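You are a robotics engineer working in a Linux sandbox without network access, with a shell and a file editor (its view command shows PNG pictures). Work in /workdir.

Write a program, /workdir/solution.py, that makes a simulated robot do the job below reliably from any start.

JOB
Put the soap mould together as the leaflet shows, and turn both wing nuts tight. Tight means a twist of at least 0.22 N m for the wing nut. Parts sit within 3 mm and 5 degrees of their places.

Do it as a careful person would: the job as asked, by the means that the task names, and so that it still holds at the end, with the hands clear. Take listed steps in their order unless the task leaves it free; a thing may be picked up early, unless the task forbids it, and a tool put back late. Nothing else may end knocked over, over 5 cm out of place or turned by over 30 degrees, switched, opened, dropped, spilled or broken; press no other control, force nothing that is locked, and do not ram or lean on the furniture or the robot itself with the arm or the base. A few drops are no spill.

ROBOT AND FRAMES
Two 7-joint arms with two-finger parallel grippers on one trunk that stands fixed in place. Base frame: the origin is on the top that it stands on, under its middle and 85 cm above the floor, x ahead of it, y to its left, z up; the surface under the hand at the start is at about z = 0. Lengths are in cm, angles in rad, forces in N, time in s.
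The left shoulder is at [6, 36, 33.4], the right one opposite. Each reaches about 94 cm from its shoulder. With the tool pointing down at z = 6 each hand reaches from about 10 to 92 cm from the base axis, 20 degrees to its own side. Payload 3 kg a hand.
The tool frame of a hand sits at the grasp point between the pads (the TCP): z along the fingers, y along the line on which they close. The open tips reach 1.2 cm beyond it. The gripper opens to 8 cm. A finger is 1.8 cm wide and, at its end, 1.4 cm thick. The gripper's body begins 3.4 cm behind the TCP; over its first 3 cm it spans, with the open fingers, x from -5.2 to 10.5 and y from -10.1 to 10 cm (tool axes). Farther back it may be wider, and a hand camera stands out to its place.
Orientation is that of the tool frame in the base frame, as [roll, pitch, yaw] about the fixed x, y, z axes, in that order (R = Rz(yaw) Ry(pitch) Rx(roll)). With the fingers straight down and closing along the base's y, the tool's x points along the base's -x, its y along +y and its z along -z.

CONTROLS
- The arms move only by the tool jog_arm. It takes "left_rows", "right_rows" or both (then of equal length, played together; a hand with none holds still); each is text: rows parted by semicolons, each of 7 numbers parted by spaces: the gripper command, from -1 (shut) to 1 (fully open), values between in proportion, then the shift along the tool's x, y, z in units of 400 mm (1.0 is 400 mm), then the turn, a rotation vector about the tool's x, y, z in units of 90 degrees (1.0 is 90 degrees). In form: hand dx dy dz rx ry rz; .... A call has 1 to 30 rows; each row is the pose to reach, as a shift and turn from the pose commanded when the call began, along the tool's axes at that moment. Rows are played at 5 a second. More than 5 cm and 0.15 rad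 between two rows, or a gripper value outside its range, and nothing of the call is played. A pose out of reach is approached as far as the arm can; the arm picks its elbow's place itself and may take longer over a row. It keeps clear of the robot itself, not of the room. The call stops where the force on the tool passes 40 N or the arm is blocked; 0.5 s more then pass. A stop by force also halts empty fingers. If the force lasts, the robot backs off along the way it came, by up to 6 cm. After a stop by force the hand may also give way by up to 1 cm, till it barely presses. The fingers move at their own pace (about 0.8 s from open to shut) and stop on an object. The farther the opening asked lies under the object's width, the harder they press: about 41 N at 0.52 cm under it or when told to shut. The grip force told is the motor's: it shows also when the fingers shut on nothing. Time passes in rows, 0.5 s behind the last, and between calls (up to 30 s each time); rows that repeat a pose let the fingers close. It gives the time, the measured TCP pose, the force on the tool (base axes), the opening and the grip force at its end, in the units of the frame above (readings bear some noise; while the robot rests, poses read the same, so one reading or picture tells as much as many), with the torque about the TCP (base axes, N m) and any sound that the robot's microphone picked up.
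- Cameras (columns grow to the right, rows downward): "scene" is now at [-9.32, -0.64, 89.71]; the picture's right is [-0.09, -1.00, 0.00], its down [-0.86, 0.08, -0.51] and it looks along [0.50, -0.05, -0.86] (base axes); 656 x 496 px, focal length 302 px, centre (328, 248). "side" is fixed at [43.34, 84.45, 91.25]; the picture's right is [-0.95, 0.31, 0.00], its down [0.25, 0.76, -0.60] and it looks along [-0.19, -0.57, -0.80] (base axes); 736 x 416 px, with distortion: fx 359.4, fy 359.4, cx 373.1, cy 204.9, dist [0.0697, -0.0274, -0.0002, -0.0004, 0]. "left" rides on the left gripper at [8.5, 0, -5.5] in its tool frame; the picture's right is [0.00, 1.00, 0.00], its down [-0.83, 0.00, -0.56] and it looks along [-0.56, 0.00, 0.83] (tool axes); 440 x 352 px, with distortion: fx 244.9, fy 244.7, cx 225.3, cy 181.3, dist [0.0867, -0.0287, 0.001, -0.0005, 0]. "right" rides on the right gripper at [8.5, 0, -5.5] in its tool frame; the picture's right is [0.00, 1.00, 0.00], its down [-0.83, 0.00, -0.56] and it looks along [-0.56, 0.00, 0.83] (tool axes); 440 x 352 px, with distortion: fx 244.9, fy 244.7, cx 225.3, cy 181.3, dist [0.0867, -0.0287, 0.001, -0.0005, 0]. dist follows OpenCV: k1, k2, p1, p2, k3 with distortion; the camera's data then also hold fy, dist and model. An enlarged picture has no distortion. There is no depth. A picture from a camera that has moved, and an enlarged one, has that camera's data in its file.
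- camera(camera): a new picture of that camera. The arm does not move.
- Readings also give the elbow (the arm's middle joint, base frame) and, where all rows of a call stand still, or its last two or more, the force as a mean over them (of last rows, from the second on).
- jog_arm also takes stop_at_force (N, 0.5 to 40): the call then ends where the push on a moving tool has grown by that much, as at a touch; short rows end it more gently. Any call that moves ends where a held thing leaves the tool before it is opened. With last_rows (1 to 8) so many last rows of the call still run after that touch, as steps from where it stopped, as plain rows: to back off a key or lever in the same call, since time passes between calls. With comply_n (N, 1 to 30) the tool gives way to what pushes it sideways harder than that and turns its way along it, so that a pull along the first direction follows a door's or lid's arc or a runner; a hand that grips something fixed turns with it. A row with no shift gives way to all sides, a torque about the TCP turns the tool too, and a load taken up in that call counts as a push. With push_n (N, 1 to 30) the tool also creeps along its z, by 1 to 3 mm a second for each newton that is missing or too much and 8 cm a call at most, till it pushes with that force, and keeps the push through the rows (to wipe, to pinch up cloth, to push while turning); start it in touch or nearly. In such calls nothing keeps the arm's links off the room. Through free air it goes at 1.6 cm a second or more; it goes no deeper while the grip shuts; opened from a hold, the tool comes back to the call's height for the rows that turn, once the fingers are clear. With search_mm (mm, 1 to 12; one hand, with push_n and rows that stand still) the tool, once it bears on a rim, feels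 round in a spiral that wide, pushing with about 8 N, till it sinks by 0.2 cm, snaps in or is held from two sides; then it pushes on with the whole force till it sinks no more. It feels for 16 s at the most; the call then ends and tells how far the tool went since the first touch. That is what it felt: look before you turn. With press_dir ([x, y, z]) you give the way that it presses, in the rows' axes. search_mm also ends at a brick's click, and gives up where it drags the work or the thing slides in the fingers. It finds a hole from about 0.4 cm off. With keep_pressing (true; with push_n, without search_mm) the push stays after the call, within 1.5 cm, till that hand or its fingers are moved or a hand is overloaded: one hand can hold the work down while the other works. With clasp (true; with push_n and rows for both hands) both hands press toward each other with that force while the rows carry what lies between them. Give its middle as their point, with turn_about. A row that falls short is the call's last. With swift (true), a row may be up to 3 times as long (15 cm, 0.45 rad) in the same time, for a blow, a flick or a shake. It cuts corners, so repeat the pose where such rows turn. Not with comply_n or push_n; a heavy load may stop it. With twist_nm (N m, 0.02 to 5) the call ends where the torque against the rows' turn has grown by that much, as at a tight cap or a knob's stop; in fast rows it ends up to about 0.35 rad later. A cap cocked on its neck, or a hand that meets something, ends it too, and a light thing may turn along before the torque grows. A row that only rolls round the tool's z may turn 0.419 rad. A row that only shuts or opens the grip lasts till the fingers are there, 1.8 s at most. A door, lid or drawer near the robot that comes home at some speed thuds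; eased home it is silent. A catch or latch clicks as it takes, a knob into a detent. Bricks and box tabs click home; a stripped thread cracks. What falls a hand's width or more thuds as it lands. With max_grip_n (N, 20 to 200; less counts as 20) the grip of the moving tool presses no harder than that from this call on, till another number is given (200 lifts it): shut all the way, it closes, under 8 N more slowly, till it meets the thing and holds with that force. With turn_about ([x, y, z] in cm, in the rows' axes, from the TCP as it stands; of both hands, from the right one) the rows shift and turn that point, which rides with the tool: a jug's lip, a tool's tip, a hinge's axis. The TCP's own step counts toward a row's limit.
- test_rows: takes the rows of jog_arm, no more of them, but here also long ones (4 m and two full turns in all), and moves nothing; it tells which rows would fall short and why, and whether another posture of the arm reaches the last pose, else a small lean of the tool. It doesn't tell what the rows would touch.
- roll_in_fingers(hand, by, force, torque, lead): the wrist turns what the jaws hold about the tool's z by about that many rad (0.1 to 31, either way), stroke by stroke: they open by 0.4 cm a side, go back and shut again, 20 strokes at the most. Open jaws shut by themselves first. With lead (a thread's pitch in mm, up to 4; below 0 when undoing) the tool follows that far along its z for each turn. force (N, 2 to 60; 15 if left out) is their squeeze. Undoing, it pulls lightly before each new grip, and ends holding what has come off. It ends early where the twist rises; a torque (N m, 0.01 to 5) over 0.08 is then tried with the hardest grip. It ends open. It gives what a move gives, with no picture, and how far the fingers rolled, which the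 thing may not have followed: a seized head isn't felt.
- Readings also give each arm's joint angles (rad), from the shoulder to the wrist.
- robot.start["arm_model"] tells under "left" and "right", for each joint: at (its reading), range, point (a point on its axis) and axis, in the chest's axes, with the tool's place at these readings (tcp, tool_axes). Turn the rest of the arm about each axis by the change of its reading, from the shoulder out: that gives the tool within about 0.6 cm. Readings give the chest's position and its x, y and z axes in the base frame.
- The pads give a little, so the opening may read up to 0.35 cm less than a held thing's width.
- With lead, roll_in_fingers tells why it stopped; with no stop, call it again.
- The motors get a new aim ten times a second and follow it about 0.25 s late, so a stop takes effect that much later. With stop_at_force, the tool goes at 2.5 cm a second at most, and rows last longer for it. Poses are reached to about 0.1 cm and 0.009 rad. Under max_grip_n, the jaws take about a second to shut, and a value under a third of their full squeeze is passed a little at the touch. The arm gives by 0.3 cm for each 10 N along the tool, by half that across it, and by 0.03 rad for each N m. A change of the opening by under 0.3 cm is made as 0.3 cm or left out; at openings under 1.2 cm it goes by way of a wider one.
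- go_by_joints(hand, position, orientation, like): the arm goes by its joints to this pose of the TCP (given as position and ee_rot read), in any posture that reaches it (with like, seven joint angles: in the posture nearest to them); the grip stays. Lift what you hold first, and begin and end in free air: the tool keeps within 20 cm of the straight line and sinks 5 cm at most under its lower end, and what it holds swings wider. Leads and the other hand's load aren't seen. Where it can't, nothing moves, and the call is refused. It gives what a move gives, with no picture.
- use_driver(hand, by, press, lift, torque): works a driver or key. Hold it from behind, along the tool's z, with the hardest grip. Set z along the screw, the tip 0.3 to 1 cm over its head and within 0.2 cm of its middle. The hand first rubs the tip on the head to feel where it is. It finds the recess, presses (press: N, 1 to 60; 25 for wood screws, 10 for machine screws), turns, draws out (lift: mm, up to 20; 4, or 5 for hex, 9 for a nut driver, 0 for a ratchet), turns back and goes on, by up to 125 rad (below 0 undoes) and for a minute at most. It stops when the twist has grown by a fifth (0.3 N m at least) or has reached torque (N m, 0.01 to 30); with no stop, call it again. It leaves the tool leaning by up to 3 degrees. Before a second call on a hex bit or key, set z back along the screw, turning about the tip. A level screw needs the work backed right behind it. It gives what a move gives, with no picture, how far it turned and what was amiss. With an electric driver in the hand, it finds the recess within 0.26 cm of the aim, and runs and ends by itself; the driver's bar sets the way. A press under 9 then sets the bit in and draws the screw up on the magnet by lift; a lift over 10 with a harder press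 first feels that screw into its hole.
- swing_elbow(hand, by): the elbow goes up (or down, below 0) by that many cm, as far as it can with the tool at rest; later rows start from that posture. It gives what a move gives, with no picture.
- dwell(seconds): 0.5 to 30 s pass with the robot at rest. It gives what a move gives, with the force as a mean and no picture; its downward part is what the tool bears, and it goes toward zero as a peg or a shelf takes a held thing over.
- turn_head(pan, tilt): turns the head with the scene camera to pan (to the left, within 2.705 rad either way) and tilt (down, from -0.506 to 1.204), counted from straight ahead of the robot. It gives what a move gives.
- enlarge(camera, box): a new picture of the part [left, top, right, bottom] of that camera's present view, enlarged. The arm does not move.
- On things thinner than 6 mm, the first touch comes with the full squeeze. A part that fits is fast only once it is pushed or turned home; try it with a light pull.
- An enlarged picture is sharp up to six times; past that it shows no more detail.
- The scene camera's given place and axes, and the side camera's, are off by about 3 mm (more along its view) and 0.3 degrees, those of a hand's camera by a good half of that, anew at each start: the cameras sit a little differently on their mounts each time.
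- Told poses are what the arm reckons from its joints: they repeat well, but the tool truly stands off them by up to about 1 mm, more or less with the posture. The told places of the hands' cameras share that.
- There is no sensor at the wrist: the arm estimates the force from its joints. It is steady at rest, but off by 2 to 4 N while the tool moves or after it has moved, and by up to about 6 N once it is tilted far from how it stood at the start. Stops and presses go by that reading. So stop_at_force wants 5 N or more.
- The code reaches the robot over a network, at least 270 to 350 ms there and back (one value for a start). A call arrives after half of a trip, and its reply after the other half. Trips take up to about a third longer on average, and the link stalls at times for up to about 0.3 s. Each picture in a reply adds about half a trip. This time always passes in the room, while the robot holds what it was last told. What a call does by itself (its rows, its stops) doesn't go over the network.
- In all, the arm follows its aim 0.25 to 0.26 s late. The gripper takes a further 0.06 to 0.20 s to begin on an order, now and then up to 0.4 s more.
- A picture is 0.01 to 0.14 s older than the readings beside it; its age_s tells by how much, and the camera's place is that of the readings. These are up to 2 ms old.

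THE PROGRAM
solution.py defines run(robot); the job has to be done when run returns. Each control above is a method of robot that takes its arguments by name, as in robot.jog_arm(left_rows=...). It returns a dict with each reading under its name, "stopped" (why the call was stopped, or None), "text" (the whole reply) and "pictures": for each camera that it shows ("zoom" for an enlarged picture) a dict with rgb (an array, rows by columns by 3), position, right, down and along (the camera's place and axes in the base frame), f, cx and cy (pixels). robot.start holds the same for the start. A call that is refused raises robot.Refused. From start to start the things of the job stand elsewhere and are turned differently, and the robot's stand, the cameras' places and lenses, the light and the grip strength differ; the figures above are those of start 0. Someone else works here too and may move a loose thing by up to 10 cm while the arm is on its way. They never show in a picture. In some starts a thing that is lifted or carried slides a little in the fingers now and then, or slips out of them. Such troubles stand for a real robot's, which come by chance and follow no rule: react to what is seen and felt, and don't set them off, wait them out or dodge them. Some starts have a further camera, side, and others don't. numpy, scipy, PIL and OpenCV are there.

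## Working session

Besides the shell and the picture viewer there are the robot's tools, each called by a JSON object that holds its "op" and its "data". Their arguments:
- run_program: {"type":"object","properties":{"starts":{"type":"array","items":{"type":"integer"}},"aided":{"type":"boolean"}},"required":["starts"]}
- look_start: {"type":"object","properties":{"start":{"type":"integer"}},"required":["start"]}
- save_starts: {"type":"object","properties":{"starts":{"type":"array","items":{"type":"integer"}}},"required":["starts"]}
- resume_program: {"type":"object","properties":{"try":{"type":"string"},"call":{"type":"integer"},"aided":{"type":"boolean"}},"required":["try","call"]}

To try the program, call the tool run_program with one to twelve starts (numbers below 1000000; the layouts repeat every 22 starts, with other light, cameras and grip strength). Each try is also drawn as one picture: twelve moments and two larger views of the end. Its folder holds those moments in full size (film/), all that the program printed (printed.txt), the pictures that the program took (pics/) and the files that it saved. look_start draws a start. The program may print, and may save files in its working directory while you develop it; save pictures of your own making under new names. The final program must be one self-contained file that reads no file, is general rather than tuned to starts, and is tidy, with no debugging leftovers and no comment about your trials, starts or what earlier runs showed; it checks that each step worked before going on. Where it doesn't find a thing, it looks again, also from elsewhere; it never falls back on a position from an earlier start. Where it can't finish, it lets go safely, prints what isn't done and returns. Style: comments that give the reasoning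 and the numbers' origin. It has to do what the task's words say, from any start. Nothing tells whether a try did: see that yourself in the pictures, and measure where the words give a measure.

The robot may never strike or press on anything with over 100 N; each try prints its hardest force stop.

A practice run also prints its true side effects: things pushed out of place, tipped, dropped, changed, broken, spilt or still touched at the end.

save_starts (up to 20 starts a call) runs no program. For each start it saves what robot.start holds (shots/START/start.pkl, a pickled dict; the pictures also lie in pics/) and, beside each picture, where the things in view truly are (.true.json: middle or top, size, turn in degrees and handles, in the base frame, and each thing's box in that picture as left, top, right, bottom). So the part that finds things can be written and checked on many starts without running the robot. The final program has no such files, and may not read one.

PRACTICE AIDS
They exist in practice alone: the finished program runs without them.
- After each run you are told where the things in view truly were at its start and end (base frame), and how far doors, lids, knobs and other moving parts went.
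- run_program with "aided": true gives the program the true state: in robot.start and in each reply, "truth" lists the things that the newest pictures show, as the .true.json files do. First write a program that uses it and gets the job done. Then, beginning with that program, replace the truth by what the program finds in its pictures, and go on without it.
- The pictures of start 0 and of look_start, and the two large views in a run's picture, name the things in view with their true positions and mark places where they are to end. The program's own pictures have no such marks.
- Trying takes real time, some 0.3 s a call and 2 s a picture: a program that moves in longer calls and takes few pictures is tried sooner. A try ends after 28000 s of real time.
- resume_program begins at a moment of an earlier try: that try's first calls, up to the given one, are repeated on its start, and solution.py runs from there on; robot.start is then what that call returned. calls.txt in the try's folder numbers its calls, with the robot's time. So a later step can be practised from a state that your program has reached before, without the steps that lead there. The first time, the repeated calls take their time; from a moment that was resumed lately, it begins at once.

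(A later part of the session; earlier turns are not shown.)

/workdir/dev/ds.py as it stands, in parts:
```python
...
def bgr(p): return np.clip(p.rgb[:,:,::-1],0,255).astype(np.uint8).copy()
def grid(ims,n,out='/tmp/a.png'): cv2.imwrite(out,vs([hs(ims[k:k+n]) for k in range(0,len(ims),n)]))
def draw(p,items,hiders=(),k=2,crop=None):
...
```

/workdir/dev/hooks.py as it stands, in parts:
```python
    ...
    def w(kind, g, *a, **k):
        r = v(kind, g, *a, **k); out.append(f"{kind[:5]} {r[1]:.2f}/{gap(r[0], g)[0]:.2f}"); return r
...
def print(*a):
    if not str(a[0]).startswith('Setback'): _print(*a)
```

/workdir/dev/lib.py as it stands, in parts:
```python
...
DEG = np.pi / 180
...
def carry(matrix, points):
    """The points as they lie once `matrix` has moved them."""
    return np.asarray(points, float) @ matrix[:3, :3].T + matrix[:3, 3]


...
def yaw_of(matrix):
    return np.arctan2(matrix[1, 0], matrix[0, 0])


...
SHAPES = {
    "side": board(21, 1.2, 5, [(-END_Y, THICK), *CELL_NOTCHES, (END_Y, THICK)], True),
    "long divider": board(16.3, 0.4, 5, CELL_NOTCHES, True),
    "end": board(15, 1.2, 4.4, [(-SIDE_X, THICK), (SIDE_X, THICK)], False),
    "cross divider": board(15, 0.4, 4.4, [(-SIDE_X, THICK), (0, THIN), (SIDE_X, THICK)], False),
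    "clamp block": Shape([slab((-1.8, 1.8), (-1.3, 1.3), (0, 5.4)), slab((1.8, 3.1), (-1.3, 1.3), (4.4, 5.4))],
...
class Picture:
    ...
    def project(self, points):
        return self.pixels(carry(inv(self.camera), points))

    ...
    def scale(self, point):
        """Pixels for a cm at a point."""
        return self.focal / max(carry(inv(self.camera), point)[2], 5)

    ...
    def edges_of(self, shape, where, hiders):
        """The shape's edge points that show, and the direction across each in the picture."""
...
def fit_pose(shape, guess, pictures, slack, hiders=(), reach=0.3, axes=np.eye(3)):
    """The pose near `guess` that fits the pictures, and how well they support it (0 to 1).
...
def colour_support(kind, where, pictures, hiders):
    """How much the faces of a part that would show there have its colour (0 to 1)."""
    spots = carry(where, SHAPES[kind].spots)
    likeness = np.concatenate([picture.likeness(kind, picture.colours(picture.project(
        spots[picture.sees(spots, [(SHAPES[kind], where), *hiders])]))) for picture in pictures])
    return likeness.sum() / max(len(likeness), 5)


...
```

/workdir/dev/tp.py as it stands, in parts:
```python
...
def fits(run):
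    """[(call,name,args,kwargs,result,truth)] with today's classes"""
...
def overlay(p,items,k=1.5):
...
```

{"op": "run_program", "data": {"starts": [83,84,85,86,87,90,91,104]}}

```text
start 83: the program ran to its end; ended at 1075 s after 552 calls; force stops 0; side effects: none; picture: runs/036_start83/film.png
truly, at the start (base frame, cm): mould side middle [33.3, 23.8, 3.7], turned 0.0 degrees; mould side middle [33.3, 16.0, 3.7], turned 0.0 degrees; long divider middle [33.3, 19.9, 3.7], turned 0.0 degrees; mould end middle [35.3, -18.7, 3.4], turned 0.0 degrees; mould end middle [35.3, -22.0, 3.4], turned 0.0 degrees; cross divider middle [35.3, -24.9, 3.4], turned 0.0 degrees; cross divider middle [35.3, -27.6, 3.4], turned 0.0 degrees; cross divider middle [35.3, -30.3, 3.4], turned 0.0 degrees; clamp block middle [23.1, 8.2, 3.6], turned -90.0 degrees; clamp block middle [23.1, 0.2, 3.6], turned -90.0 degrees; wing nut middle [19.1, -7.7, 0.8], turned 5.0 degrees; wing nut middle [19.2, -21.5, 1.0], turned -93.0 degrees; sprayer pump handle middle [63.0, 2.0, 24.1], slid to 0.0 (shut 0.0, open 9.0); stain spray trigger middle [50.3, 15.3, 18.3], turned to -0.0 degrees (shut 0.0, open 18.0); sprayer vent button middle [66.4, 2.0, 19.0], slid to -0.0 (shut 0.0, open 0.4); stain spray middle [53.5, 15.8, 11.8], turned -170.0 degrees
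truly, at the end (base frame, cm): mould side middle [30.9, -1.8, 4.6], turned 89.0 degrees; mould side middle [42.5, -2.0, 4.6], turned -91.0 degrees; long divider middle [36.7, -1.9, 4.6], turned -91.0 degrees; mould end middle [36.9, 6.9, 4.9], turned 179.0 degrees; mould end middle [36.6, -10.7, 4.9], turned -1.0 degrees; cross divider middle [36.8, -1.9, 4.9], turned -1.0 degrees; cross divider middle [36.8, 2.3, 4.9], turned -1.0 degrees; cross divider middle [36.7, -6.1, 4.9], turned 179.0 degrees; clamp block middle [36.9, 8.9, 5.4], turned 89.0 degrees; clamp block middle [36.7, -12.6, 5.4], turned -91.0 degrees; wing nut middle [36.8, 9.5, 9.1], turned -83.0 degrees; wing nut middle [36.6, -13.3, 9.1], turned -38.0 degrees; water pitcher middle [28.6, 74.0, 8.5], turned -125.0 degrees; hand-crank washer lid middle [52.8, 100.0, 24.0], turned to -0.0 degrees (shut 0.0, open 100.0); detergent pump middle [64.0, 73.0, 22.9], slid to -0.0 (shut 0.0, open 1.3); softener pump middle [64.0, 59.0, 22.9], slid to -0.0 (shut 0.0, open 1.3)
truly, parts that move: sprayer pump handle slides from 0 (shut) to 90 (open) mm: 0 at the start, 0 to 0 on the way, 0 at the end; stain spray trigger turns from 0 (shut) to 18 (open) degrees: -0 at the start, -0 to -0 on the way, -0 at the end; sprayer vent button slides from 0 (shut) to 4 (open) mm: -0 at the start, -0 to -0 on the way, -0 at the end; shutter crank turns from 0 (shut) to 360 (open) degrees: 0 at the start, 0 to 0 on the way, 0 at the end; soap flaker crank turns from 0 (shut) to 360 (open) degrees: 0 at the start, 0 to 0 on the way, 0 at the end; flake drawer slides from 0 (shut) to 80 (open) mm: 0 at the start, 0 to 0 on the way, 0 at the end; softener pump slides from 0 (shut) to 13 (open) mm: -0 at the start, -0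 to -0 on the way, -0 at the end; hand-crank washer lid turns from 0 (shut) to 100 (open) degrees: -0 at the start, -0 to -0 on the way, -0 at the end
The mould is together and both wing nuts are tight.
calls 552 t 1075.2 cpu 103 MB 299

start 84: the program ran to its end; ended at 879 s after 478 calls; force stops 1, the hardest at 40 N; side effects: none; picture: runs/036_start84/film.png
truly, at the start (base frame, cm): mould side middle [33.3, 28.8, 3.7], turned 0.0 degrees; mould side middle [33.3, 21.0, 3.7], turned 0.0 degrees; long divider middle [33.3, 24.9, 3.7], turned 0.0 degrees; mould end middle [35.3, -13.7, 3.4], turned 0.0 degrees; mould end middle [17.2, -19.5, 0.6], turned -87.0 degrees; cross divider middle [35.3, -19.9, 3.4], turned 0.0 degrees; cross divider middle [35.3, -22.6, 3.4], turned 0.0 degrees; cross divider middle [35.3, -25.3, 3.4], turned 0.0 degrees; clamp block middle [23.1, 13.1, 3.6], turned -90.0 degrees; clamp block middle [24.8, -19.1, 3.6], turned -101.0 degrees; wing nut middle [23.1, -3.0, 2.0], turned -90.0 degrees; wing nut middle [23.1, -10.2, 2.0], turned -90.0 degrees; sprayer pump handle middle [63.0, 7.0, 24.1], slid to 0.0 (shut 0.0, open 9.0); sprayer vent button middle [66.4, 7.0, 19.0], slid to -0.0 (shut 0.0, open 0.4); sprayer trigger button middle [63.0, 1.2, 21.0], slid to -0.0 (shut 0.0, open 0.4); grater drum middle [38.0, -38.0, 13.5], turned to 0.0 degrees (shut 0.0, open 360.0)
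truly, at the end (base frame, cm): mould side middle [30.8, 3.4, 4.6], turned 90.0 degrees; mould side middle [42.4, 3.3, 4.6], turned -90.0 degrees; long divider middle [36.6, 3.3, 4.6], turned -90.0 degrees; mould end middle [36.7, 12.1, 4.9], turned 0.0 degrees; mould end middle [36.6, -5.5, 4.9], turned 0.0 degrees; cross divider middle [36.7, 3.3, 4.9], turned 0.0 degrees; cross divider middle [36.7, 7.5, 4.9], turned 0.0 degrees; cross divider middle [36.6, -0.8, 4.9], turned 180.0 degrees; clamp block middle [36.8, 14.0, 5.4], turned 90.0 degrees; clamp block middle [36.5, -7.4, 5.4], turned -90.0 degrees; wing nut middle [36.6, -8.1, 9.1], turned -111.0 degrees; wing nut middle [36.8, 14.7, 9.1], turned -106.0 degrees; softener pump middle [64.0, 64.0, 22.9], slid to -0.0 (shut 0.0, open 1.3); hand-crank washer lid middle [52.8, 105.0, 24.0], turned to -0.0 degrees (shut 0.0, open 100.0); soap mould leaflet middle [47.4, 52.8, 13.3], turned -90.0 degrees; scrubbing brush middle [27.0, 62.0, 1.9], turned -70.0 degrees
truly, parts that move: sprayer pump handle slides from 0 (shut) to 90 (open) mm: 0 at the start, 0 to 0 on the way, 0 at the end; sprayer vent button slides from 0 (shut) to 4 (open) mm: -0 at the start, -0 to -0 on the way, -0 at the end; sprayer trigger button slides from 0 (shut) to 4 (open) mm: -0 at the start, -0 to -0 on the way, -0 at the end; grater drum turns from 0 (shut) to 360 (open) degrees: 0 at the start, 0 to 0 on the way, 0 at the end; stain spray trigger turns from 0 (shut) to 18 (open) degrees: -0 at the start, -0 to -0 on the way, -0 at the end; soap flaker crank turns from 0 (shut) to 360 (open) degrees: 0 at the start, 0 to 0 on the way, 0 at the end; flake drawer slides from 0 (shut) to 80 (open) mm: 0 at the start, 0 to 0 on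 the way, 0 at the end; softener pump slides from 0 (shut) to 13 (open) mm: -0 at the start, -0 to -0 on the way, -0 at the end
The mould is together and both wing nuts are tight.
calls 478 t 878.5 cpu 34 MB 300

start 85: the program ran to its end; ended at 978 s after 517 calls; force stops 0; side effects: none; picture: runs/036_start85/film.png
truly, at the start (base frame, cm): mould side middle [33.3, 23.8, 3.7], turned 0.0 degrees; mould side middle [33.3, 16.0, 3.7], turned 0.0 degrees; long divider middle [33.3, 19.9, 3.7], turned 0.0 degrees; mould end middle [35.3, -18.7, 3.4], turned 0.0 degrees; mould end middle [35.3, -22.0, 3.4], turned 0.0 degrees; cross divider middle [35.3, -24.9, 3.4], turned 0.0 degrees; cross divider middle [35.3, -27.6, 3.4], turned 0.0 degrees; cross divider middle [35.3, -30.3, 3.4], turned 0.0 degrees; clamp block middle [23.1, 8.2, 3.6], turned -90.0 degrees; clamp block middle [23.1, 0.2, 3.6], turned -90.0 degrees; wing nut middle [19.9, -26.4, 1.7], turned -69.0 degrees; wing nut middle [20.9, -17.9, 1.7], turned 158.0 degrees; sprayer pump handle middle [63.0, 2.0, 24.1], slid to 0.0 (shut 0.0, open 9.0); stain spray trigger middle [50.3, 15.3, 18.3], turned to -0.0 degrees (shut 0.0, open 18.0); sprayer trigger button middle [63.0, -3.8, 21.0], slid to -0.0 (shut 0.0, open 0.4); stain spray middle [53.5, 15.8, 11.8], turned -170.0 degrees
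truly, at the end (base frame, cm): mould side middle [31.0, -1.8, 4.6], turned -91.0 degrees; mould side middle [42.6, -1.9, 4.6], turned -91.0 degrees; long divider middle [36.8, -1.8, 4.6], turned -91.0 degrees; mould end middle [36.8, 7.0, 4.9], turned 180.0 degrees; mould end middle [36.6, -10.6, 4.9], turned -1.0 degrees; cross divider middle [36.8, -1.8, 4.9], turned 0.0 degrees; cross divider middle [36.8, 2.4, 4.9], turned -1.0 degrees; cross divider middle [36.7, -6.1, 4.9], turned 180.0 degrees; clamp block middle [36.9, 8.9, 5.4], turned 90.0 degrees; clamp block middle [36.6, -12.6, 5.4], turned -90.0 degrees; wing nut middle [36.6, -13.2, 9.1], turned -116.0 degrees; wing nut middle [36.8, 9.6, 9.1], turned -85.0 degrees; water pitcher middle [28.6, 74.0, 8.5], turned -125.0 degrees; hand-crank washer lid middle [52.8, 100.0, 24.0], turned to -0.0 degrees (shut 0.0, open 100.0); detergent pump middle [64.0, 73.0, 22.9], slid to -0.0 (shut 0.0, open 1.3); softener pump middle [64.0, 59.0, 22.9], slid to -0.0 (shut 0.0, open 1.3)
truly, parts that move: sprayer pump handle slides from 0 (shut) to 90 (open) mm: 0 at the start, 0 to 0 on the way, 0 at the end; stain spray trigger turns from 0 (shut) to 18 (open) degrees: -0 at the start, -0 to -0 on the way, -0 at the end; sprayer trigger button slides from 0 (shut) to 4 (open) mm: -0 at the start, -0 to -0 on the way, -0 at the end; grater drum turns from 0 (shut) to 360 (open) degrees: 0 at the start, 0 to 0 on the way, 0 at the end; soap flaker crank turns from 0 (shut) to 360 (open) degrees: 0 at the start, 0 to 0 on the way, 0 at the end; flake drawer slides from 0 (shut) to 80 (open) mm: 0 at the start, 0 to 0 on the way, 0 at the end; hand-crank washer lid turns from 0 (shut) to 100 (open) degrees: -0 at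 the start, -0 to -0 on the way, -0 at the end; washer crank turns from 0 (shut) to 360 (open) degrees: -0 at the start, -0 to -0 on the way, -0 at the end
The mould is together and both wing nuts are tight.
calls 516 t 977.7 cpu 77 MB 300

start 86: the program ran to its end; ended at 1126 s after 568 calls; force stops 1, the hardest at 41 N; side effects: none; picture: runs/036_start86/film.png
truly, at the start (base frame, cm): mould side middle [28.3, 33.8, 3.7], turned 0.0 degrees; mould side middle [28.3, 26.0, 3.7], turned 0.0 degrees; long divider middle [28.3, 29.9, 3.7], turned 0.0 degrees; mould end middle [30.3, -8.7, 3.4], turned 0.0 degrees; mould end middle [19.5, -18.9, 3.1], turned -83.0 degrees; cross divider middle [30.3, -14.9, 3.4], turned 0.0 degrees; cross divider middle [30.3, -17.6, 3.4], turned 0.0 degrees; cross divider middle [30.3, -20.3, 3.4], turned 0.0 degrees; clamp block middle [18.1, 18.1, 3.6], turned -90.0 degrees; clamp block middle [18.1, 10.1, 3.6], turned -90.0 degrees; wing nut middle [14.0, -16.4, 1.0], turned -156.0 degrees; wing nut middle [18.1, -5.2, 2.0], turned -90.0 degrees; shutter crank middle [65.1, -18.0, 38.4], turned to 0.0 degrees (shut 0.0, open 360.0); stain spray trigger middle [45.3, 25.3, 18.3], turned to -0.0 degrees (shut 0.0, open 18.0); sprayer trigger button middle [58.0, 6.2, 21.0], slid to -0.0 (shut 0.0, open 0.4); sprayer pump handle middle [58.0, 12.0, 24.1], slid to 0.0 (shut 0.0, open 9.0)
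truly, at the end (base frame, cm): mould side middle [25.9, 8.3, 4.6], turned 90.0 degrees; mould side middle [37.5, 8.3, 4.6], turned -90.0 degrees; long divider middle [31.7, 8.3, 4.6], turned 90.0 degrees; mould end middle [31.7, 17.1, 4.9], turned 0.0 degrees; mould end middle [31.7, -0.5, 4.9], turned 180.0 degrees; cross divider middle [31.7, 8.3, 4.9], turned 0.0 degrees; cross divider middle [31.7, 12.5, 4.9], turned -180.0 degrees; cross divider middle [31.7, 4.0, 4.9], turned -180.0 degrees; clamp block middle [31.8, 19.0, 5.4], turned 89.0 degrees; clamp block middle [31.6, -2.5, 5.4], turned -90.0 degrees; wing nut middle [31.7, -3.2, 9.1], turned -82.0 degrees; wing nut middle [31.7, 19.6, 9.1], turned -3.0 degrees; softener pump middle [59.0, 69.0, 22.9], slid to -0.0 (shut 0.0, open 1.3); detergent pump middle [59.1, 83.0, 22.9], slid to -0.0 (shut 0.0, open 1.3); water pitcher middle [23.6, 84.0, 8.5], turned -125.0 degrees; soap mould leaflet middle [42.4, 57.8, 13.3], turned -90.0 degrees
truly, parts that move: shutter crank turns from 0 (shut) to 360 (open) degrees: 0 at the start, 0 to 0 on the way, 0 at the end; stain spray trigger turns from 0 (shut) to 18 (open) degrees: -0 at the start, -0 to -0 on the way, -0 at the end; sprayer trigger button slides from 0 (shut) to 4 (open) mm: -0 at the start, -0 to -0 on the way, -0 at the end; sprayer pump handle slides from 0 (shut) to 90 (open) mm: 0 at the start, 0 to 0 on the way, 0 at the end; sprayer vent button slides from 0 (shut) to 4 (open) mm: -0 at the start, -0 to -0 on the way, -0 at the end; soap flaker crank turns from 0 (shut) to 360 (open) degrees: 0 at the start, 0 to 0 on the way, 0 at the end; grater drum turns from 0 (shut) to 360 (open) degrees: 0 at the start, 0 to 0 on the way, 0 at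 the end; flake drawer slides from 0 (shut) to 80 (open) mm: 0 at the start, 0 to 0 on the way, 0 at the end
The mould is together and both wing nuts are tight.
calls 568 t 1125.5 cpu 82 MB 301

start 87: the program ran to its end; ended at 1112 s after 597 calls; force stops 0; side effects: none; picture: runs/036_start87/film.png
truly, at the start (base frame, cm): mould side middle [28.3, 23.8, 3.7], turned 0.0 degrees; mould side middle [28.3, 16.0, 3.7], turned 0.0 degrees; long divider middle [28.3, 19.9, 3.7], turned 0.0 degrees; mould end middle [30.3, -18.7, 3.4], turned 0.0 degrees; mould end middle [30.3, -22.0, 3.4], turned 0.0 degrees; cross divider middle [30.3, -24.9, 3.4], turned 0.0 degrees; cross divider middle [30.3, -27.6, 3.4], turned 0.0 degrees; cross divider middle [30.3, -30.3, 3.4], turned 0.0 degrees; clamp block middle [18.1, 8.2, 3.6], turned -90.0 degrees; clamp block middle [16.0, -24.1, 3.6], turned 142.0 degrees; wing nut middle [16.6, -9.1, 1.7], turned -27.0 degrees; wing nut middle [18.9, -18.1, 1.7], turned -168.0 degrees; sprayer pump handle middle [58.0, 2.0, 24.1], slid to 0.0 (shut 0.0, open 9.0); sprayer trigger button middle [58.0, -3.8, 21.0], slid to -0.0 (shut 0.0, open 0.4); sprayer vent button middle [61.4, 2.0, 19.0], slid to -0.0 (shut 0.0, open 0.4); pressure sprayer middle [58.0, 1.3, 10.5], turned 90.0 degrees
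truly, at the end (base frame, cm): mould side middle [25.9, -1.7, 4.6], turned -90.0 degrees; mould side middle [37.5, -1.7, 4.6], turned -90.0 degrees; long divider middle [31.7, -1.7, 4.6], turned -90.0 degrees; mould end middle [31.7, 7.1, 4.9], turned 180.0 degrees; mould end middle [31.7, -10.4, 4.9], turned 0.0 degrees; cross divider middle [31.8, -1.7, 4.9], turned 0.0 degrees; cross divider middle [31.8, 2.6, 4.9], turned 0.0 degrees; cross divider middle [31.7, -5.9, 4.9], turned 180.0 degrees; clamp block middle [31.7, 9.0, 5.4], turned 90.0 degrees; clamp block middle [31.7, -12.4, 5.4], turned -90.0 degrees; wing nut middle [31.6, -13.1, 9.1], turned -41.0 degrees; wing nut middle [31.7, 9.7, 9.1], turned -73.0 degrees; detergent pump middle [59.0, 73.0, 22.9], slid to -0.0 (shut 0.0, open 1.3); hand-crank washer lid middle [47.8, 100.0, 24.0], turned to -0.0 degrees (shut 0.0, open 100.0); water pitcher middle [23.6, 74.0, 8.5], turned -125.0 degrees; softener pump middle [59.0, 59.0, 22.9], slid to -0.0 (shut 0.0, open 1.3)
truly, parts that move: sprayer pump handle slides from 0 (shut) to 90 (open) mm: 0 at the start, 0 to 0 on the way, 0 at the end; sprayer trigger button slides from 0 (shut) to 4 (open) mm: -0 at the start, -0 to -0 on the way, -0 at the end; sprayer vent button slides from 0 (shut) to 4 (open) mm: -0 at the start, -0 to -0 on the way, -0 at the end; grater drum turns from 0 (shut) to 360 (open) degrees: 0 at the start, 0 to 0 on the way, 0 at the end; shutter crank turns from 0 (shut) to 360 (open) degrees: 0 at the start, 0 to 0 on the way, 0 at the end; stain spray trigger turns from 0 (shut) to 18 (open) degrees: -0 at the start, -0 to -0 on the way, -0 at the end; soap flaker crank turns from 0 (shut) to 360 (open) degrees: 0 at the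 start, 0 to 0 on the way, 0 at the end; softener pump slides from 0 (shut) to 13 (open) mm: -0 at the start, -0 to -0 on the way, -0 at the end
The mould is together and both wing nuts are tight.
calls 595 t 1111.6 cpu 90 MB 298

start 90: the program ran to its end; ended at 1103 s after 564 calls; force stops 0; side effects: none; picture: runs/036_start90/film.png
truly, at the start (base frame, cm): mould side middle [33.3, 33.8, 3.7], turned 0.0 degrees; mould side middle [33.3, 26.0, 3.7], turned 0.0 degrees; long divider middle [33.3, 29.9, 3.7], turned 0.0 degrees; mould end middle [35.3, -8.7, 3.4], turned 0.0 degrees; mould end middle [35.3, -12.0, 3.4], turned 0.0 degrees; cross divider middle [35.3, -14.9, 3.4], turned 0.0 degrees; cross divider middle [35.3, -17.6, 3.4], turned 0.0 degrees; cross divider middle [35.3, -20.3, 3.4], turned 0.0 degrees; clamp block middle [23.1, 18.2, 3.6], turned -90.0 degrees; clamp block middle [23.8, -21.3, 3.6], turned 39.0 degrees; wing nut middle [24.7, -3.9, 1.7], turned -162.0 degrees; wing nut middle [20.8, -14.3, 1.7], turned -50.0 degrees; sprayer pump handle middle [63.0, 12.0, 24.1], slid to 0.0 (shut 0.0, open 9.0); sprayer trigger button middle [63.0, 6.2, 21.0], slid to -0.0 (shut 0.0, open 0.4); stain spray trigger middle [50.3, 25.3, 18.3], turned to -0.0 degrees (shut 0.0, open 18.0); shutter crank middle [70.1, -18.0, 38.4], turned to 0.0 degrees (shut 0.0, open 360.0)
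truly, at the end (base frame, cm): mould side middle [30.8, 8.1, 4.6], turned 89.0 degrees; mould side middle [42.4, 8.0, 4.6], turned -91.0 degrees; long divider middle [36.7, 8.1, 4.6], turned -91.0 degrees; mould end middle [36.7, 16.9, 4.9], turned 0.0 degrees; mould end middle [36.6, -0.8, 4.9], turned 0.0 degrees; cross divider middle [36.7, 8.1, 4.9], turned -1.0 degrees; cross divider middle [36.7, 12.2, 4.9], turned 180.0 degrees; cross divider middle [36.6, 3.8, 4.9], turned 180.0 degrees; clamp block middle [36.8, 18.8, 5.4], turned 90.0 degrees; clamp block middle [36.7, -2.7, 5.4], turned -90.0 degrees; wing nut middle [36.6, -3.2, 9.1], turned -152.0 degrees; wing nut middle [36.7, 19.6, 9.1], turned 44.0 degrees; water pitcher middle [28.6, 84.0, 8.5], turned -125.0 degrees; detergent pump middle [64.0, 83.0, 22.9], slid to -0.0 (shut 0.0, open 1.3); soap mould leaflet middle [47.4, 57.8, 13.3], turned -90.0 degrees; scrubbing brush middle [27.0, 67.0, 1.9], turned -70.0 degrees
truly, parts that move: sprayer pump handle slides from 0 (shut) to 90 (open) mm: 0 at the start, 0 to 0 on the way, 0 at the end; sprayer trigger button slides from 0 (shut) to 4 (open) mm: -0 at the start, -0 to -0 on the way, -0 at the end; stain spray trigger turns from 0 (shut) to 18 (open) degrees: -0 at the start, -0 to -0 on the way, -0 at the end; shutter crank turns from 0 (shut) to 360 (open) degrees: 0 at the start, 0 to 0 on the way, 0 at the end; grater drum turns from 0 (shut) to 360 (open) degrees: 0 at the start, 0 to 0 on the way, 0 at the end; soap flaker crank turns from 0 (shut) to 360 (open) degrees: 0 at the start, 0 to 0 on the way, 0 at the end; flake drawer slides from 0 (shut) to 80 (open) mm: 0 at the start, 0 to 0 on the way, 0 at the end; detergent pump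 slides from 0 (shut) to 13 (open) mm: -0 at the start, -0 to -0 on the way, -0 at the end
The mould is together and both wing nuts are tight.
calls 564 t 1102.5 cpu 108 MB 298

start 91: the program ran to its end; ended at 1101 s after 563 calls; force stops 0; side effects: none; picture: runs/036_start91/film.png
truly, at the start (base frame, cm): mould side middle [33.3, 28.8, 3.7], turned 0.0 degrees; mould side middle [33.3, 21.0, 3.7], turned 0.0 degrees; long divider middle [33.3, 24.9, 3.7], turned 0.0 degrees; mould end middle [35.3, -13.7, 3.4], turned 0.0 degrees; mould end middle [35.3, -17.0, 3.4], turned 0.0 degrees; cross divider middle [35.3, -19.9, 3.4], turned 0.0 degrees; cross divider middle [35.3, -22.6, 3.4], turned 0.0 degrees; cross divider middle [35.3, -25.3, 3.4], turned 0.0 degrees; clamp block middle [16.0, -10.0, 2.5], turned 177.0 degrees; clamp block middle [24.6, -4.7, 3.6], turned -75.0 degrees; wing nut middle [22.6, -25.7, 1.7], turned -26.0 degrees; wing nut middle [21.5, -14.7, 1.7], turned 23.0 degrees; stain spray trigger middle [50.3, 20.3, 18.3], turned to -0.0 degrees (shut 0.0, open 18.0); sprayer pump handle middle [63.0, 7.0, 24.1], slid to 0.0 (shut 0.0, open 9.0); shutter crank middle [70.1, -23.0, 38.4], turned to 0.0 degrees (shut 0.0, open 360.0); sprayer trigger button middle [63.0, 1.2, 21.0], slid to -0.0 (shut 0.0, open 0.4)
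truly, at the end (base frame, cm): mould side middle [30.8, 3.1, 4.6], turned 90.0 degrees; mould side middle [42.4, 3.1, 4.6], turned -90.0 degrees; long divider middle [36.6, 3.1, 4.6], turned -90.0 degrees; mould end middle [36.6, 12.0, 4.9], turned 0.0 degrees; mould end middle [36.5, -5.6, 4.9], turned 0.0 degrees; cross divider middle [36.6, 3.1, 4.9], turned 0.0 degrees; cross divider middle [36.6, 7.3, 4.9], turned 0.0 degrees; cross divider middle [36.6, -1.1, 4.9], turned -180.0 degrees; clamp block middle [36.6, -7.5, 5.4], turned -90.0 degrees; clamp block middle [36.7, 13.9, 5.4], turned 90.0 degrees; wing nut middle [36.6, -8.2, 9.1], turned 25.0 degrees; wing nut middle [36.7, 14.6, 9.1], turned -103.0 degrees; water pitcher middle [28.6, 79.0, 8.5], turned -125.0 degrees; detergent pump middle [64.0, 78.0, 22.9], slid to -0.0 (shut 0.0, open 1.3); softener pump middle [64.0, 64.0, 22.9], slid to -0.0 (shut 0.0, open 1.3); hand-crank washer lid middle [52.8, 105.0, 24.0], turned to -0.0 degrees (shut 0.0, open 100.0)
truly, parts that move: stain spray trigger turns from 0 (shut) to 18 (open) degrees: -0 at the start, -0 to -0 on the way, -0 at the end; sprayer pump handle slides from 0 (shut) to 90 (open) mm: 0 at the start, 0 to 0 on the way, 0 at the end; shutter crank turns from 0 (shut) to 360 (open) degrees: 0 at the start, 0 to 0 on the way, 0 at the end; sprayer trigger button slides from 0 (shut) to 4 (open) mm: -0 at the start, -0 to -0 on the way, -0 at the end; soap flaker crank turns from 0 (shut) to 360 (open) degrees: 0 at the start, 0 to 0 on the way, 0 at the end; flake drawer slides from 0 (shut) to 80 (open) mm: 0 at the start, 0 to 0 on the way, 0 at the end; softener pump slides from 0 (shut) to 13 (open) mm: -0 at the start, -0 to -0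 on the way, -0 at the end; detergent pump slides from 0 (shut) to 13 (open) mm: -0 at the start, -0 to -0 on the way, -0 at the end
Not done: a wing nut does not show in its seat. Steps left: none known.
calls 563 t 1101.2 cpu 104 MB 299

start 104: the program ran to its end; ended at 1062 s after 571 calls; force stops 0; side effects: none; picture: runs/036_start104/film.png
truly, at the start (base frame, cm): mould side middle [28.3, 28.8, 3.7], turned 0.0 degrees; mould side middle [28.3, 21.0, 3.7], turned 0.0 degrees; long divider middle [28.3, 24.9, 3.7], turned 0.0 degrees; mould end middle [30.3, -13.7, 3.4], turned 0.0 degrees; mould end middle [30.3, -17.0, 3.4], turned 0.0 degrees; cross divider middle [30.3, -19.9, 3.4], turned 0.0 degrees; cross divider middle [30.3, -22.6, 3.4], turned 0.0 degrees; cross divider middle [30.3, -25.3, 3.4], turned 0.0 degrees; clamp block middle [18.1, 13.2, 3.6], turned -90.0 degrees; clamp block middle [18.1, 5.2, 3.6], turned -90.0 degrees; wing nut middle [14.5, -7.6, 1.0], turned 82.0 degrees; wing nut middle [18.9, -27.0, 1.7], turned -15.0 degrees; stain spray trigger middle [45.3, 20.3, 18.3], turned to -0.0 degrees (shut 0.0, open 18.0); stain spray middle [48.5, 20.8, 11.8], turned -170.0 degrees; sprayer pump handle middle [58.0, 7.0, 24.1], slid to 0.0 (shut 0.0, open 9.0); battery charger plug middle [70.7, -19.0, 14.0], turned -90.0 degrees
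truly, at the end (base frame, cm): mould side middle [25.8, 3.2, 4.6], turned 90.0 degrees; mould side middle [37.4, 3.2, 4.6], turned -90.0 degrees; long divider middle [31.6, 3.2, 4.6], turned -90.0 degrees; mould end middle [31.5, 12.0, 4.9], turned 180.0 degrees; mould end middle [31.5, -5.7, 4.9], turned 0.0 degrees; cross divider middle [31.5, 3.1, 4.9], turned 0.0 degrees; cross divider middle [31.5, 7.4, 4.9], turned 180.0 degrees; cross divider middle [31.5, -1.1, 4.9], turned 180.0 degrees; clamp block middle [31.6, 14.0, 5.4], turned 90.0 degrees; clamp block middle [31.6, -7.5, 5.4], turned -90.0 degrees; wing nut middle [31.6, -8.2, 9.1], turned -64.0 degrees; wing nut middle [31.6, 14.6, 9.1], turned -152.0 degrees; detergent pump middle [59.0, 78.0, 22.9], slid to -0.0 (shut 0.0, open 1.3); softener pump middle [59.0, 64.0, 22.9], slid to -0.0 (shut 0.0, open 1.3); water pitcher middle [23.6, 79.0, 8.5], turned -125.0 degrees; hand-crank washer lid middle [47.8, 105.0, 24.0], turned to -0.0 degrees (shut 0.0, open 100.0)
truly, parts that move: stain spray trigger turns from 0 (shut) to 18 (open) degrees: -0 at the start, -0 to -0 on the way, -0 at the end; sprayer pump handle slides from 0 (shut) to 90 (open) mm: 0 at the start, 0 to 0 on the way, 0 at the end; grater drum turns from 0 (shut) to 360 (open) degrees: 0 at the start, 0 to 0 on the way, 0 at the end; soap flaker crank turns from 0 (shut) to 360 (open) degrees: 0 at the start, 0 to 0 on the way, 0 at the end; flake drawer slides from 0 (shut) to 80 (open) mm: 0 at the start, 0 to 0 on the way, 0 at the end; softener pump slides from 0 (shut) to 13 (open) mm: -0 at the start, -0 to -0 on the way, -0 at the end; detergent pump slides from 0 (shut) to 13 (open) mm: -0 at the start, -0 to -0 on the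 way, -0 at the end; hand-crank washer lid turns from 0 (shut) to 100 (open) degrees: -0 at the start, -0 to -0 on the way, -0 at the end
The mould is together and both wing nuts are tight.
calls 570 t 1062.0 cpu 97 MB 297
```

```bash
cd /workdir && for s in 83 84 85 86 87 90 91 104; do echo == $s; grep -h INSPECT runs/036_start$s/log.txt | tr ' ' '\n' | tail -24 | tr '\n' ' '; echo; P="SETBACK|drag [lr]|hand_over|passed its|REFUSED" dev/lg 036_start$s | cut -c1-200; done
```

```text
== 83
clamp 0.67/0.12 clamp 0.78/0.12 clamp 0.33/0.11 clamp 0.79/0.03 cross 0.83/0.01 cross 0.84/0.06 wing  0.59/0.23 wing  0.34/0.01 wing  0.72/0.15 wing  0.79/0.17 
 161 276.8 recover SETBACK the cross divider is not in the fingers
== 84
end 0.64/0.06 end 0.66/0.03 clamp 0.72/0.05 clamp 0.49/0.06 clamp 0.62/0.07 clamp 0.51/0.07 wing  0.68/0.14 wing  0.74/0.08 wing  0.58/0.16 wing  0.70/0.18 
 129 222.1 hand_over left end c4.6 at[-7.55 1.55 2.2 ] w4.40 tilt 0->-12 from [-17.41 -22.54 0.67] r[ 90. -0.2 -87.3] to [ 4.31 -2.73 33.77] r[ 49.2 -8.8 -28.3] => right end c0.9 at[3.3 0. 4
 281 494.0 . jog l [36.54 -8.1 7.8 ] F [0.6 0.2 0.6] M [-0.15 0.15 -0.06] w 2.58 {'stop_at_force': 8} stopped in row 20 (left hand): the force on the tool passed its limit at 40 N (the readi
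== 85
clamp 0.71/0.05 clamp 0.55/0.04 clamp 0.33/0.12 clamp 0.66/0.05 side 0.71/0.09 side 0.74/0.05 wing  0.64/0.25 wing  0.57/0.22 wing  0.67/0.14 wing  0.70/0.14 
 71 126.0 recover SETBACK the side is not in the fingers
 297 539.6 REFUSED go_by_joints it found no way there; nothing moved
 412 772.9 recover SETBACK the left arm was stopped on its way: stopped (left hand): the held thing left the tool; the commanded pose is now the measured one
== 86
clamp 0.62/0.09 clamp 0.63/0.05 clamp 0.26/0.07 wing  0.68/0.10 wing  0.59/0.07 long  0.88/0.03 long  0.78/0.08 wing  0.56/0.04 wing  0.68/0.04 
 98 182.8 recover SETBACK the long divider is not in the fingers
 400 773.1 . jog l [ 14.05 -16.39 2.17] F [-2.2 1.9 4.3] M [ 0.01 -0.4 -0.1 ] w 1.28 stopped in row 2 (left hand): the force on the tool passed its limit at 41 N (the readings 
 404 779.4 recover SETBACK the nut does not lie in the fingers as it should
 414 798.8 drag left nut c-7.5 at[-0.8 2.34 0.91] w0.00 tilt 30->30 from [-17.41 -25.64 0.67] r[ 92.7 17.1 -168.1] to [-20.41 -20.44 0.67] r[ 92.7 17.1 -168.1]
== 87
cross 0.83/0.02 cross 0.81/0.03 clamp 0.28/0.07 clamp 0.62/0.05 clamp 0.60/0.04 clamp 0.60/0.01 wing  0.61/0.07 wing  0.62/0.05 wing  0.66/0.10 wing  0.57/0.06 
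 345 628.0 REFUSED go_by_joints it found no way there; nothing moved
 484 901.1 REFUSED go_by_joints it found no way there; nothing moved
== 90
cross 0.80/0.05 cross 0.80/0.05 clamp 0.61/0.08 clamp 0.51/0.08 clamp 0.54/0.06 clamp 0.60/0.10 wing  0.55/0.13 wing  0.70/0.16 wing  0.55/0.19 wing  0.46/0.25 
== 91
cross 0.90/0.04 cross 0.74/0.05 cross 0.81/0.05 cross 0.81/0.03 cross 0.83/0.02 clamp 0.64/0.04 clamp 0.45/0.04 clamp 0.60/0.10 clamp 0.42/0.06 wing  0.29/0.12 wing  0.33/0.13 
== 104
cross 0.84/0.05 cross 0.82/0.04 clamp 0.39/0.03 clamp 0.66/0.06 clamp 0.39/0.05 clamp 0.59/0.01 wing  0.76/0.19 wing  0.76/0.18 wing  0.68/0.16 wing  0.57/0.24 
 279 468.9 recover SETBACK the nut was not found by the fingers
 316 559.8 REFUSED go_by_joints it found no way there; nothing moved
 432 783.6 drag left nut c-9.8 at[0.03 2.37 1.54] w0.00 tilt 30->30 from [-18.35 -10.71 0.78] r[79.8 -0.5 82.7] to [-21.33 -15.91 0.78] r[79.8 -0.5 82.7]
```

```bash
cd /workdir && cat > /tmp/h.py <<'E'
from tp import *
F=[f for f in fits('036_start91') if f.name=='verify'][-2:]
ims=[]
for f in F:
    kind,guess,pics,hid,slack,reach=f.a; p=pics[0]; w,s=f.r
    print(kind,s,'edges',fit_pose(SHAPES[kind],guess,pics,slack,hid,reach)[1],'colour',colour_support(kind,w,pics,hid),len(p.edges_of(SHAPES[kind],w,hid)[0]),p.scale(w[:3,3]),yaw_of(w)/DEG)
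    im=overlay(p,[(SHAPES[kind],w,hid)],4); c=((p.project(carry(w,SHAPES[kind].middle))+.5)*im.shape[1]/p.size[0]).astype(int)
    im=np.pad(im,((150,150),(150,150),(0,0)))[c[1]:c[1]+300,c[0]:c[0]+300]; ims.append(cv2.resize(im,None,fx=1.5,fy=1.5))
cv2.imwrite('/tmp/a.png',np.hstack(ims))
E
dev/py /tmp/h.py; dev/lg 036_start84 270 290 | cut -c1-260
```

```text
wing nut 0.2949937450967871 edges 0.28952615517046376 colour 0.5176156030593494 127 15.399299976250553 77.71049075800116
wing nut 0.33170070728235673 edges 0.33498110199128445 colour 0.395321621760644 139 15.593482690388162 76.29641031042124
 284 497.1 take left nut c1.5 at[0. 0. 1.95] w4.10 tilt 0->0 from [-13.6 -13.36 0.94] r[ 0. 0. -90.] to [ 0. 11.45 8.7 ] r[ 0. 0. -60.]
```

View /tmp/a.png

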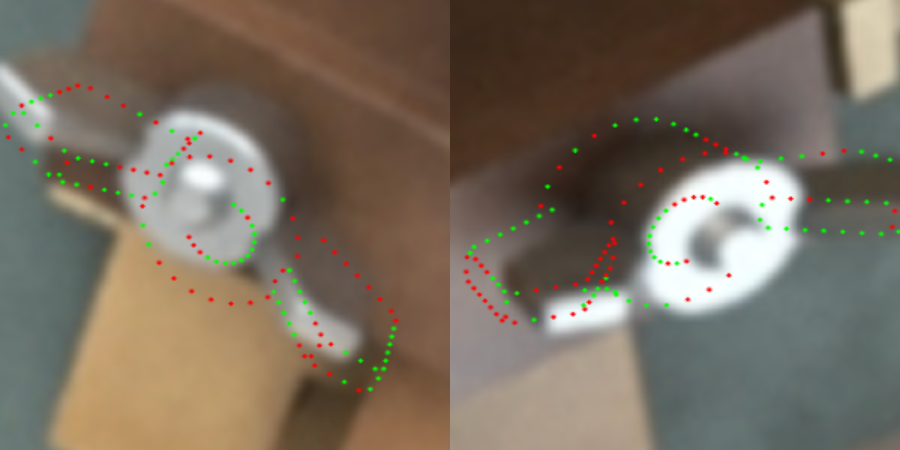

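```bash
cd /workdir && for s in 91 85 90; do grep -n "fit_pose -> \(MOULD\|wing\)" runs/036_start$s/log.txt | tail -60 | awk '/MOULD/{print; n=0} /wing/{ if ($0 ~ /wing nut 0\.[5-9]/ && n<1) {print; n++} }' | cut -c1-200 | tail -9; echo; done; grep -n "passed its" -B6 -A8 runs/036_start84/log.txt | cut -c1-330
```

```text
759: 479  928.9     fit_pose -> MOULD 0.60 [-0.2  -0.07 -0.  ] r[ 0.  -0.   0.1] moved [-0.2  -0.07 -0.    0.01 -0.02  0.06] 0.1s
766: 484  935.9       fit_pose -> MOULD 0.63 [-0.22 -0.06 -0.05] r[ 0. -0.  0.] moved [-0.22 -0.06 -0.05  0.01 -0.02  0.01] 0.0s
767: 484  935.9       fit_pose -> wing nut 0.75 [ -0.19 -11.51   8.65] r[   0.5   -0.7 -121.5] moved [-0.01  0.03 -0.01  0.51 -0.75 -1.53] 0.0s
772: 487  941.2   fit_pose -> MOULD 0.63 [-0.24 -0.09 -0.01] r[ 0.  -0.   0.1] moved [-0.24 -0.09 -0.01  0.   -0.01  0.06] 0.0s
773: 487  941.2   fit_pose -> wing nut 0.51 [ -0.22 -11.55   8.28] r[  -0.1    0.  -120.6] moved [ 0.    0.01  0.19 -0.11  0.03 -0.59] 0.0s
863: 557 1087.5   fit_pose -> MOULD 0.66 [-0.31 -0.12  0.  ] r[ 0. -0.  0.] moved [-0.31 -0.12  0.    0.03 -0.01  0.02] 0.0s
864: 557 1087.5   fit_pose -> wing nut 0.73 [ -0.32 -11.55   8.05] r[-0.1  0.1 25.2] moved [-0.    0.04 -0.04 -0.15  0.14  1.49] 0.0s
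872: 561 1095.0 fit_pose -> MOULD 0.60 [-0.27 -0.13 -0.01] r[ 0.1 -0.1 -0.1] moved [-0.27 -0.13 -0.01  0.14 -0.09 -0.11] 0.1s
873: 561 1095.0 fit_pose -> MOULD 0.66 [-0.3  -0.12 -0.05] r[ 0.1 -0.1  0. ] moved [-0.3  -0.12 -0.05  0.08 -0.13  0.02] 0.1s

688: 432  804.4     fit_pose -> MOULD 0.65 [ 0.06 -0.11 -0.01] r[ 0.   0.  -0.2] moved [ 0.06 -0.11 -0.01  0.    0.04 -0.23] 0.1s
695: 437  811.7       fit_pose -> MOULD 0.64 [ 0.09 -0.11 -0.02] r[-0.  0. -0.] moved [ 0.09 -0.11 -0.02 -0.02  0.01 -0.02] 0.0s
696: 437  811.7       fit_pose -> wing nut 0.72 [  0.01 -11.57   8.67] r[ -0.5   1.3 -60.6] moved [-0.03 -0.07 -0.01 -0.43  1.32 -0.54] 0.0s
701: 440  816.9   fit_pose -> MOULD 0.63 [ 0.07 -0.07  0.02] r[-0.   0.  -0.3] moved [ 0.07 -0.07  0.02 -0.03  0.02 -0.31] 0.0s
705: 440  816.9   fit_pose -> wing nut 0.69 [  0.   -11.52   8.73] r[  0.   0. -59.] moved [ 0.   -0.01  0.    0.05  0.05  1.41] 0.0s
791: 510  964.0   fit_pose -> MOULD 0.65 [ 0.06 -0.1  -0.01] r[-0.   0.  -0.1] moved [ 0.06 -0.1  -0.01 -0.01  0.01 -0.09] 0.0s
792: 510  964.0   fit_pose -> wing nut 0.65 [  0.03 -11.54   8.13] r[ 0.   0.1 63.8] moved [-0.    0.02  0.04  0.04  0.04 -1.  ] 0.0s
800: 514  971.3 fit_pose -> MOULD 0.66 [ 0.1  -0.19 -0.01] r[ 0.1  0.1 -0.3] moved [ 0.1  -0.19 -0.01  0.15  0.09 -0.29] 0.1s
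801: 514  971.3 fit_pose -> MOULD 0.69 [ 0.07 -0.23 -0.04] r[ 0.1  0.1 -0.4] moved [ 0.07 -0.23 -0.04  0.06  0.08 -0.41] 0.1s

761: 480  929.9     fit_pose -> MOULD 0.67 [-0.19  0.02 -0.  ] r[ 0.  -0.  -0.2] moved [-0.19  0.02 -0.    0.02 -0.04 -0.19] 0.1s
768: 485  936.9       fit_pose -> MOULD 0.69 [-0.18 -0.01 -0.03] r[ 0.  -0.  -0.2] moved [-0.18 -0.01 -0.03  0.02 -0.02 -0.21] 0.0s
769: 485  936.9       fit_pose -> wing nut 0.71 [ -0.17 -11.42   8.64] r[   0.1   -0.6 -120.9] moved [-0.06  0.02 -0.03  0.12 -0.64 -0.72] 0.0s
774: 488  942.2   fit_pose -> MOULD 0.66 [-0.18  0.03  0.01] r[ 0.  -0.  -0.1] moved [-0.18  0.03  0.01  0.01 -0.02 -0.07] 0.0s
778: 488  942.2   fit_pose -> wing nut 0.68 [ -0.22 -11.41   8.64] r[  -0.1   -0.2 -120.2] moved [-0.   -0.03 -0.07 -0.09 -0.21  0.  ] 0.0s
865: 558 1090.0   fit_pose -> MOULD 0.67 [-0.16  0.04  0.01] r[ 0.   0.  -0.1] moved [-0.16  0.04  0.01  0.01  0.   -0.14] 0.0s
866: 558 1090.0   fit_pose -> wing nut 0.68 [ -0.21 -11.36   8.05] r[-0.1  0.2 27.3] moved [-0.    0.05 -0.06 -0.06  0.2   2.06] 0.0s
874: 562 1096.5 fit_pose -> MOULD 0.61 [-0.13 -0.02 -0.  ] r[ 0.1 -0.  -0.4] moved [-0.13 -0.02 -0.    0.09 -0.04 -0.44] 0.1s
875: 562 1096.5 fit_pose -> MOULD 0.62 [-0.12 -0.05 -0.02] r[ 0.1 -0.1 -0.3] moved [-0.12 -0.05 -0.02  0.11 -0.12 -0.33] 0.1s

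456- 279  487.3     fit_pose -> clamp block 0.77 [ -0.11 -11.29  10.48] r[ 0.1  0.2 90.2] moved [ 0.01 -0.04 -0.01  0.01  0.05 -0.04] 0.0s
457- 279  487.3     fit_pose -> clamp block 0.77 [ -0.11 -11.29  10.49] r[ 0.1  0.2 90.2] moved [ 0.01 -0.04 -0.01  0.01  0.05 -0.04] 0.0s
458- 279  487.3     fit_pose -> clamp block 0.76 [ -0.11 -11.24  10.5 ] r[ 0.1 -0.1 90.2] moved [ 0.07 -0.04  0.01  0.02 -0.21 -0.05] 0.0s
459- 279  487.3     look_at_hold -> [-0.08 -0.14  0.03  0.16  0.28  0.08] 0.0s
460- 279  487.3     fit_pose -> MOULD 0.75 [-0.03  0.18  0.05] r[-0.1 -0.  -0.1] moved [-0.03  0.18  0.05 -0.06 -0.01 -0.09] 0.1s
461- 280  489.2     . jog l [36.59 -8.05 15.01] F [0.3 0.3 0. ] M [-0.03  0.12  0.02] w 2.58   
462: 281  494.0     . jog l [36.54 -8.1   7.8 ] F [0.6 0.2 0.6] M [-0.15  0.15 -0.06] w 2.58 {'stop_at_force': 8} stopped in row 20 (left hand): the force on the tool passed its limit at 40 N (the reading 
463- 281  494.0     lower -> 0.01 0.0s
464- 282  495.4     . jog l [36.54 -8.1   7.79] F [0.6 0.2 0.3] M [-0.09  0.15 -0.07] w 3.39   
465- 283  497.1     . jog l [36.54 -8.12 12.73] F [-0.1  0.1 -0.8] M [ 0.03  0.11 -0.18] w 3.39   
466- 283  497.1     check_seat 
467- 284  497.1       fit_pose -> MOULD 0.68 [-0.04  0.12  0.02] r[-0.1 -0.  -0. ] moved [-0.04  0.12  0.02 -0.06 -0.02 -0.02] 0.0s
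468- 284  497.1       fit_pose -> clamp block 0.76 [ -0.08 -11.38   2.71] r[-0.4  0.4 90.3] moved [-0.05  0.04 -0.02 -0.37  0.34  0.27] 0.0s
469- 284  497.1     check_seat -> ok 0.1s
470- 284  497.1 fit_next STATE wing nut [ 0.   11.45  8.7 ]
```

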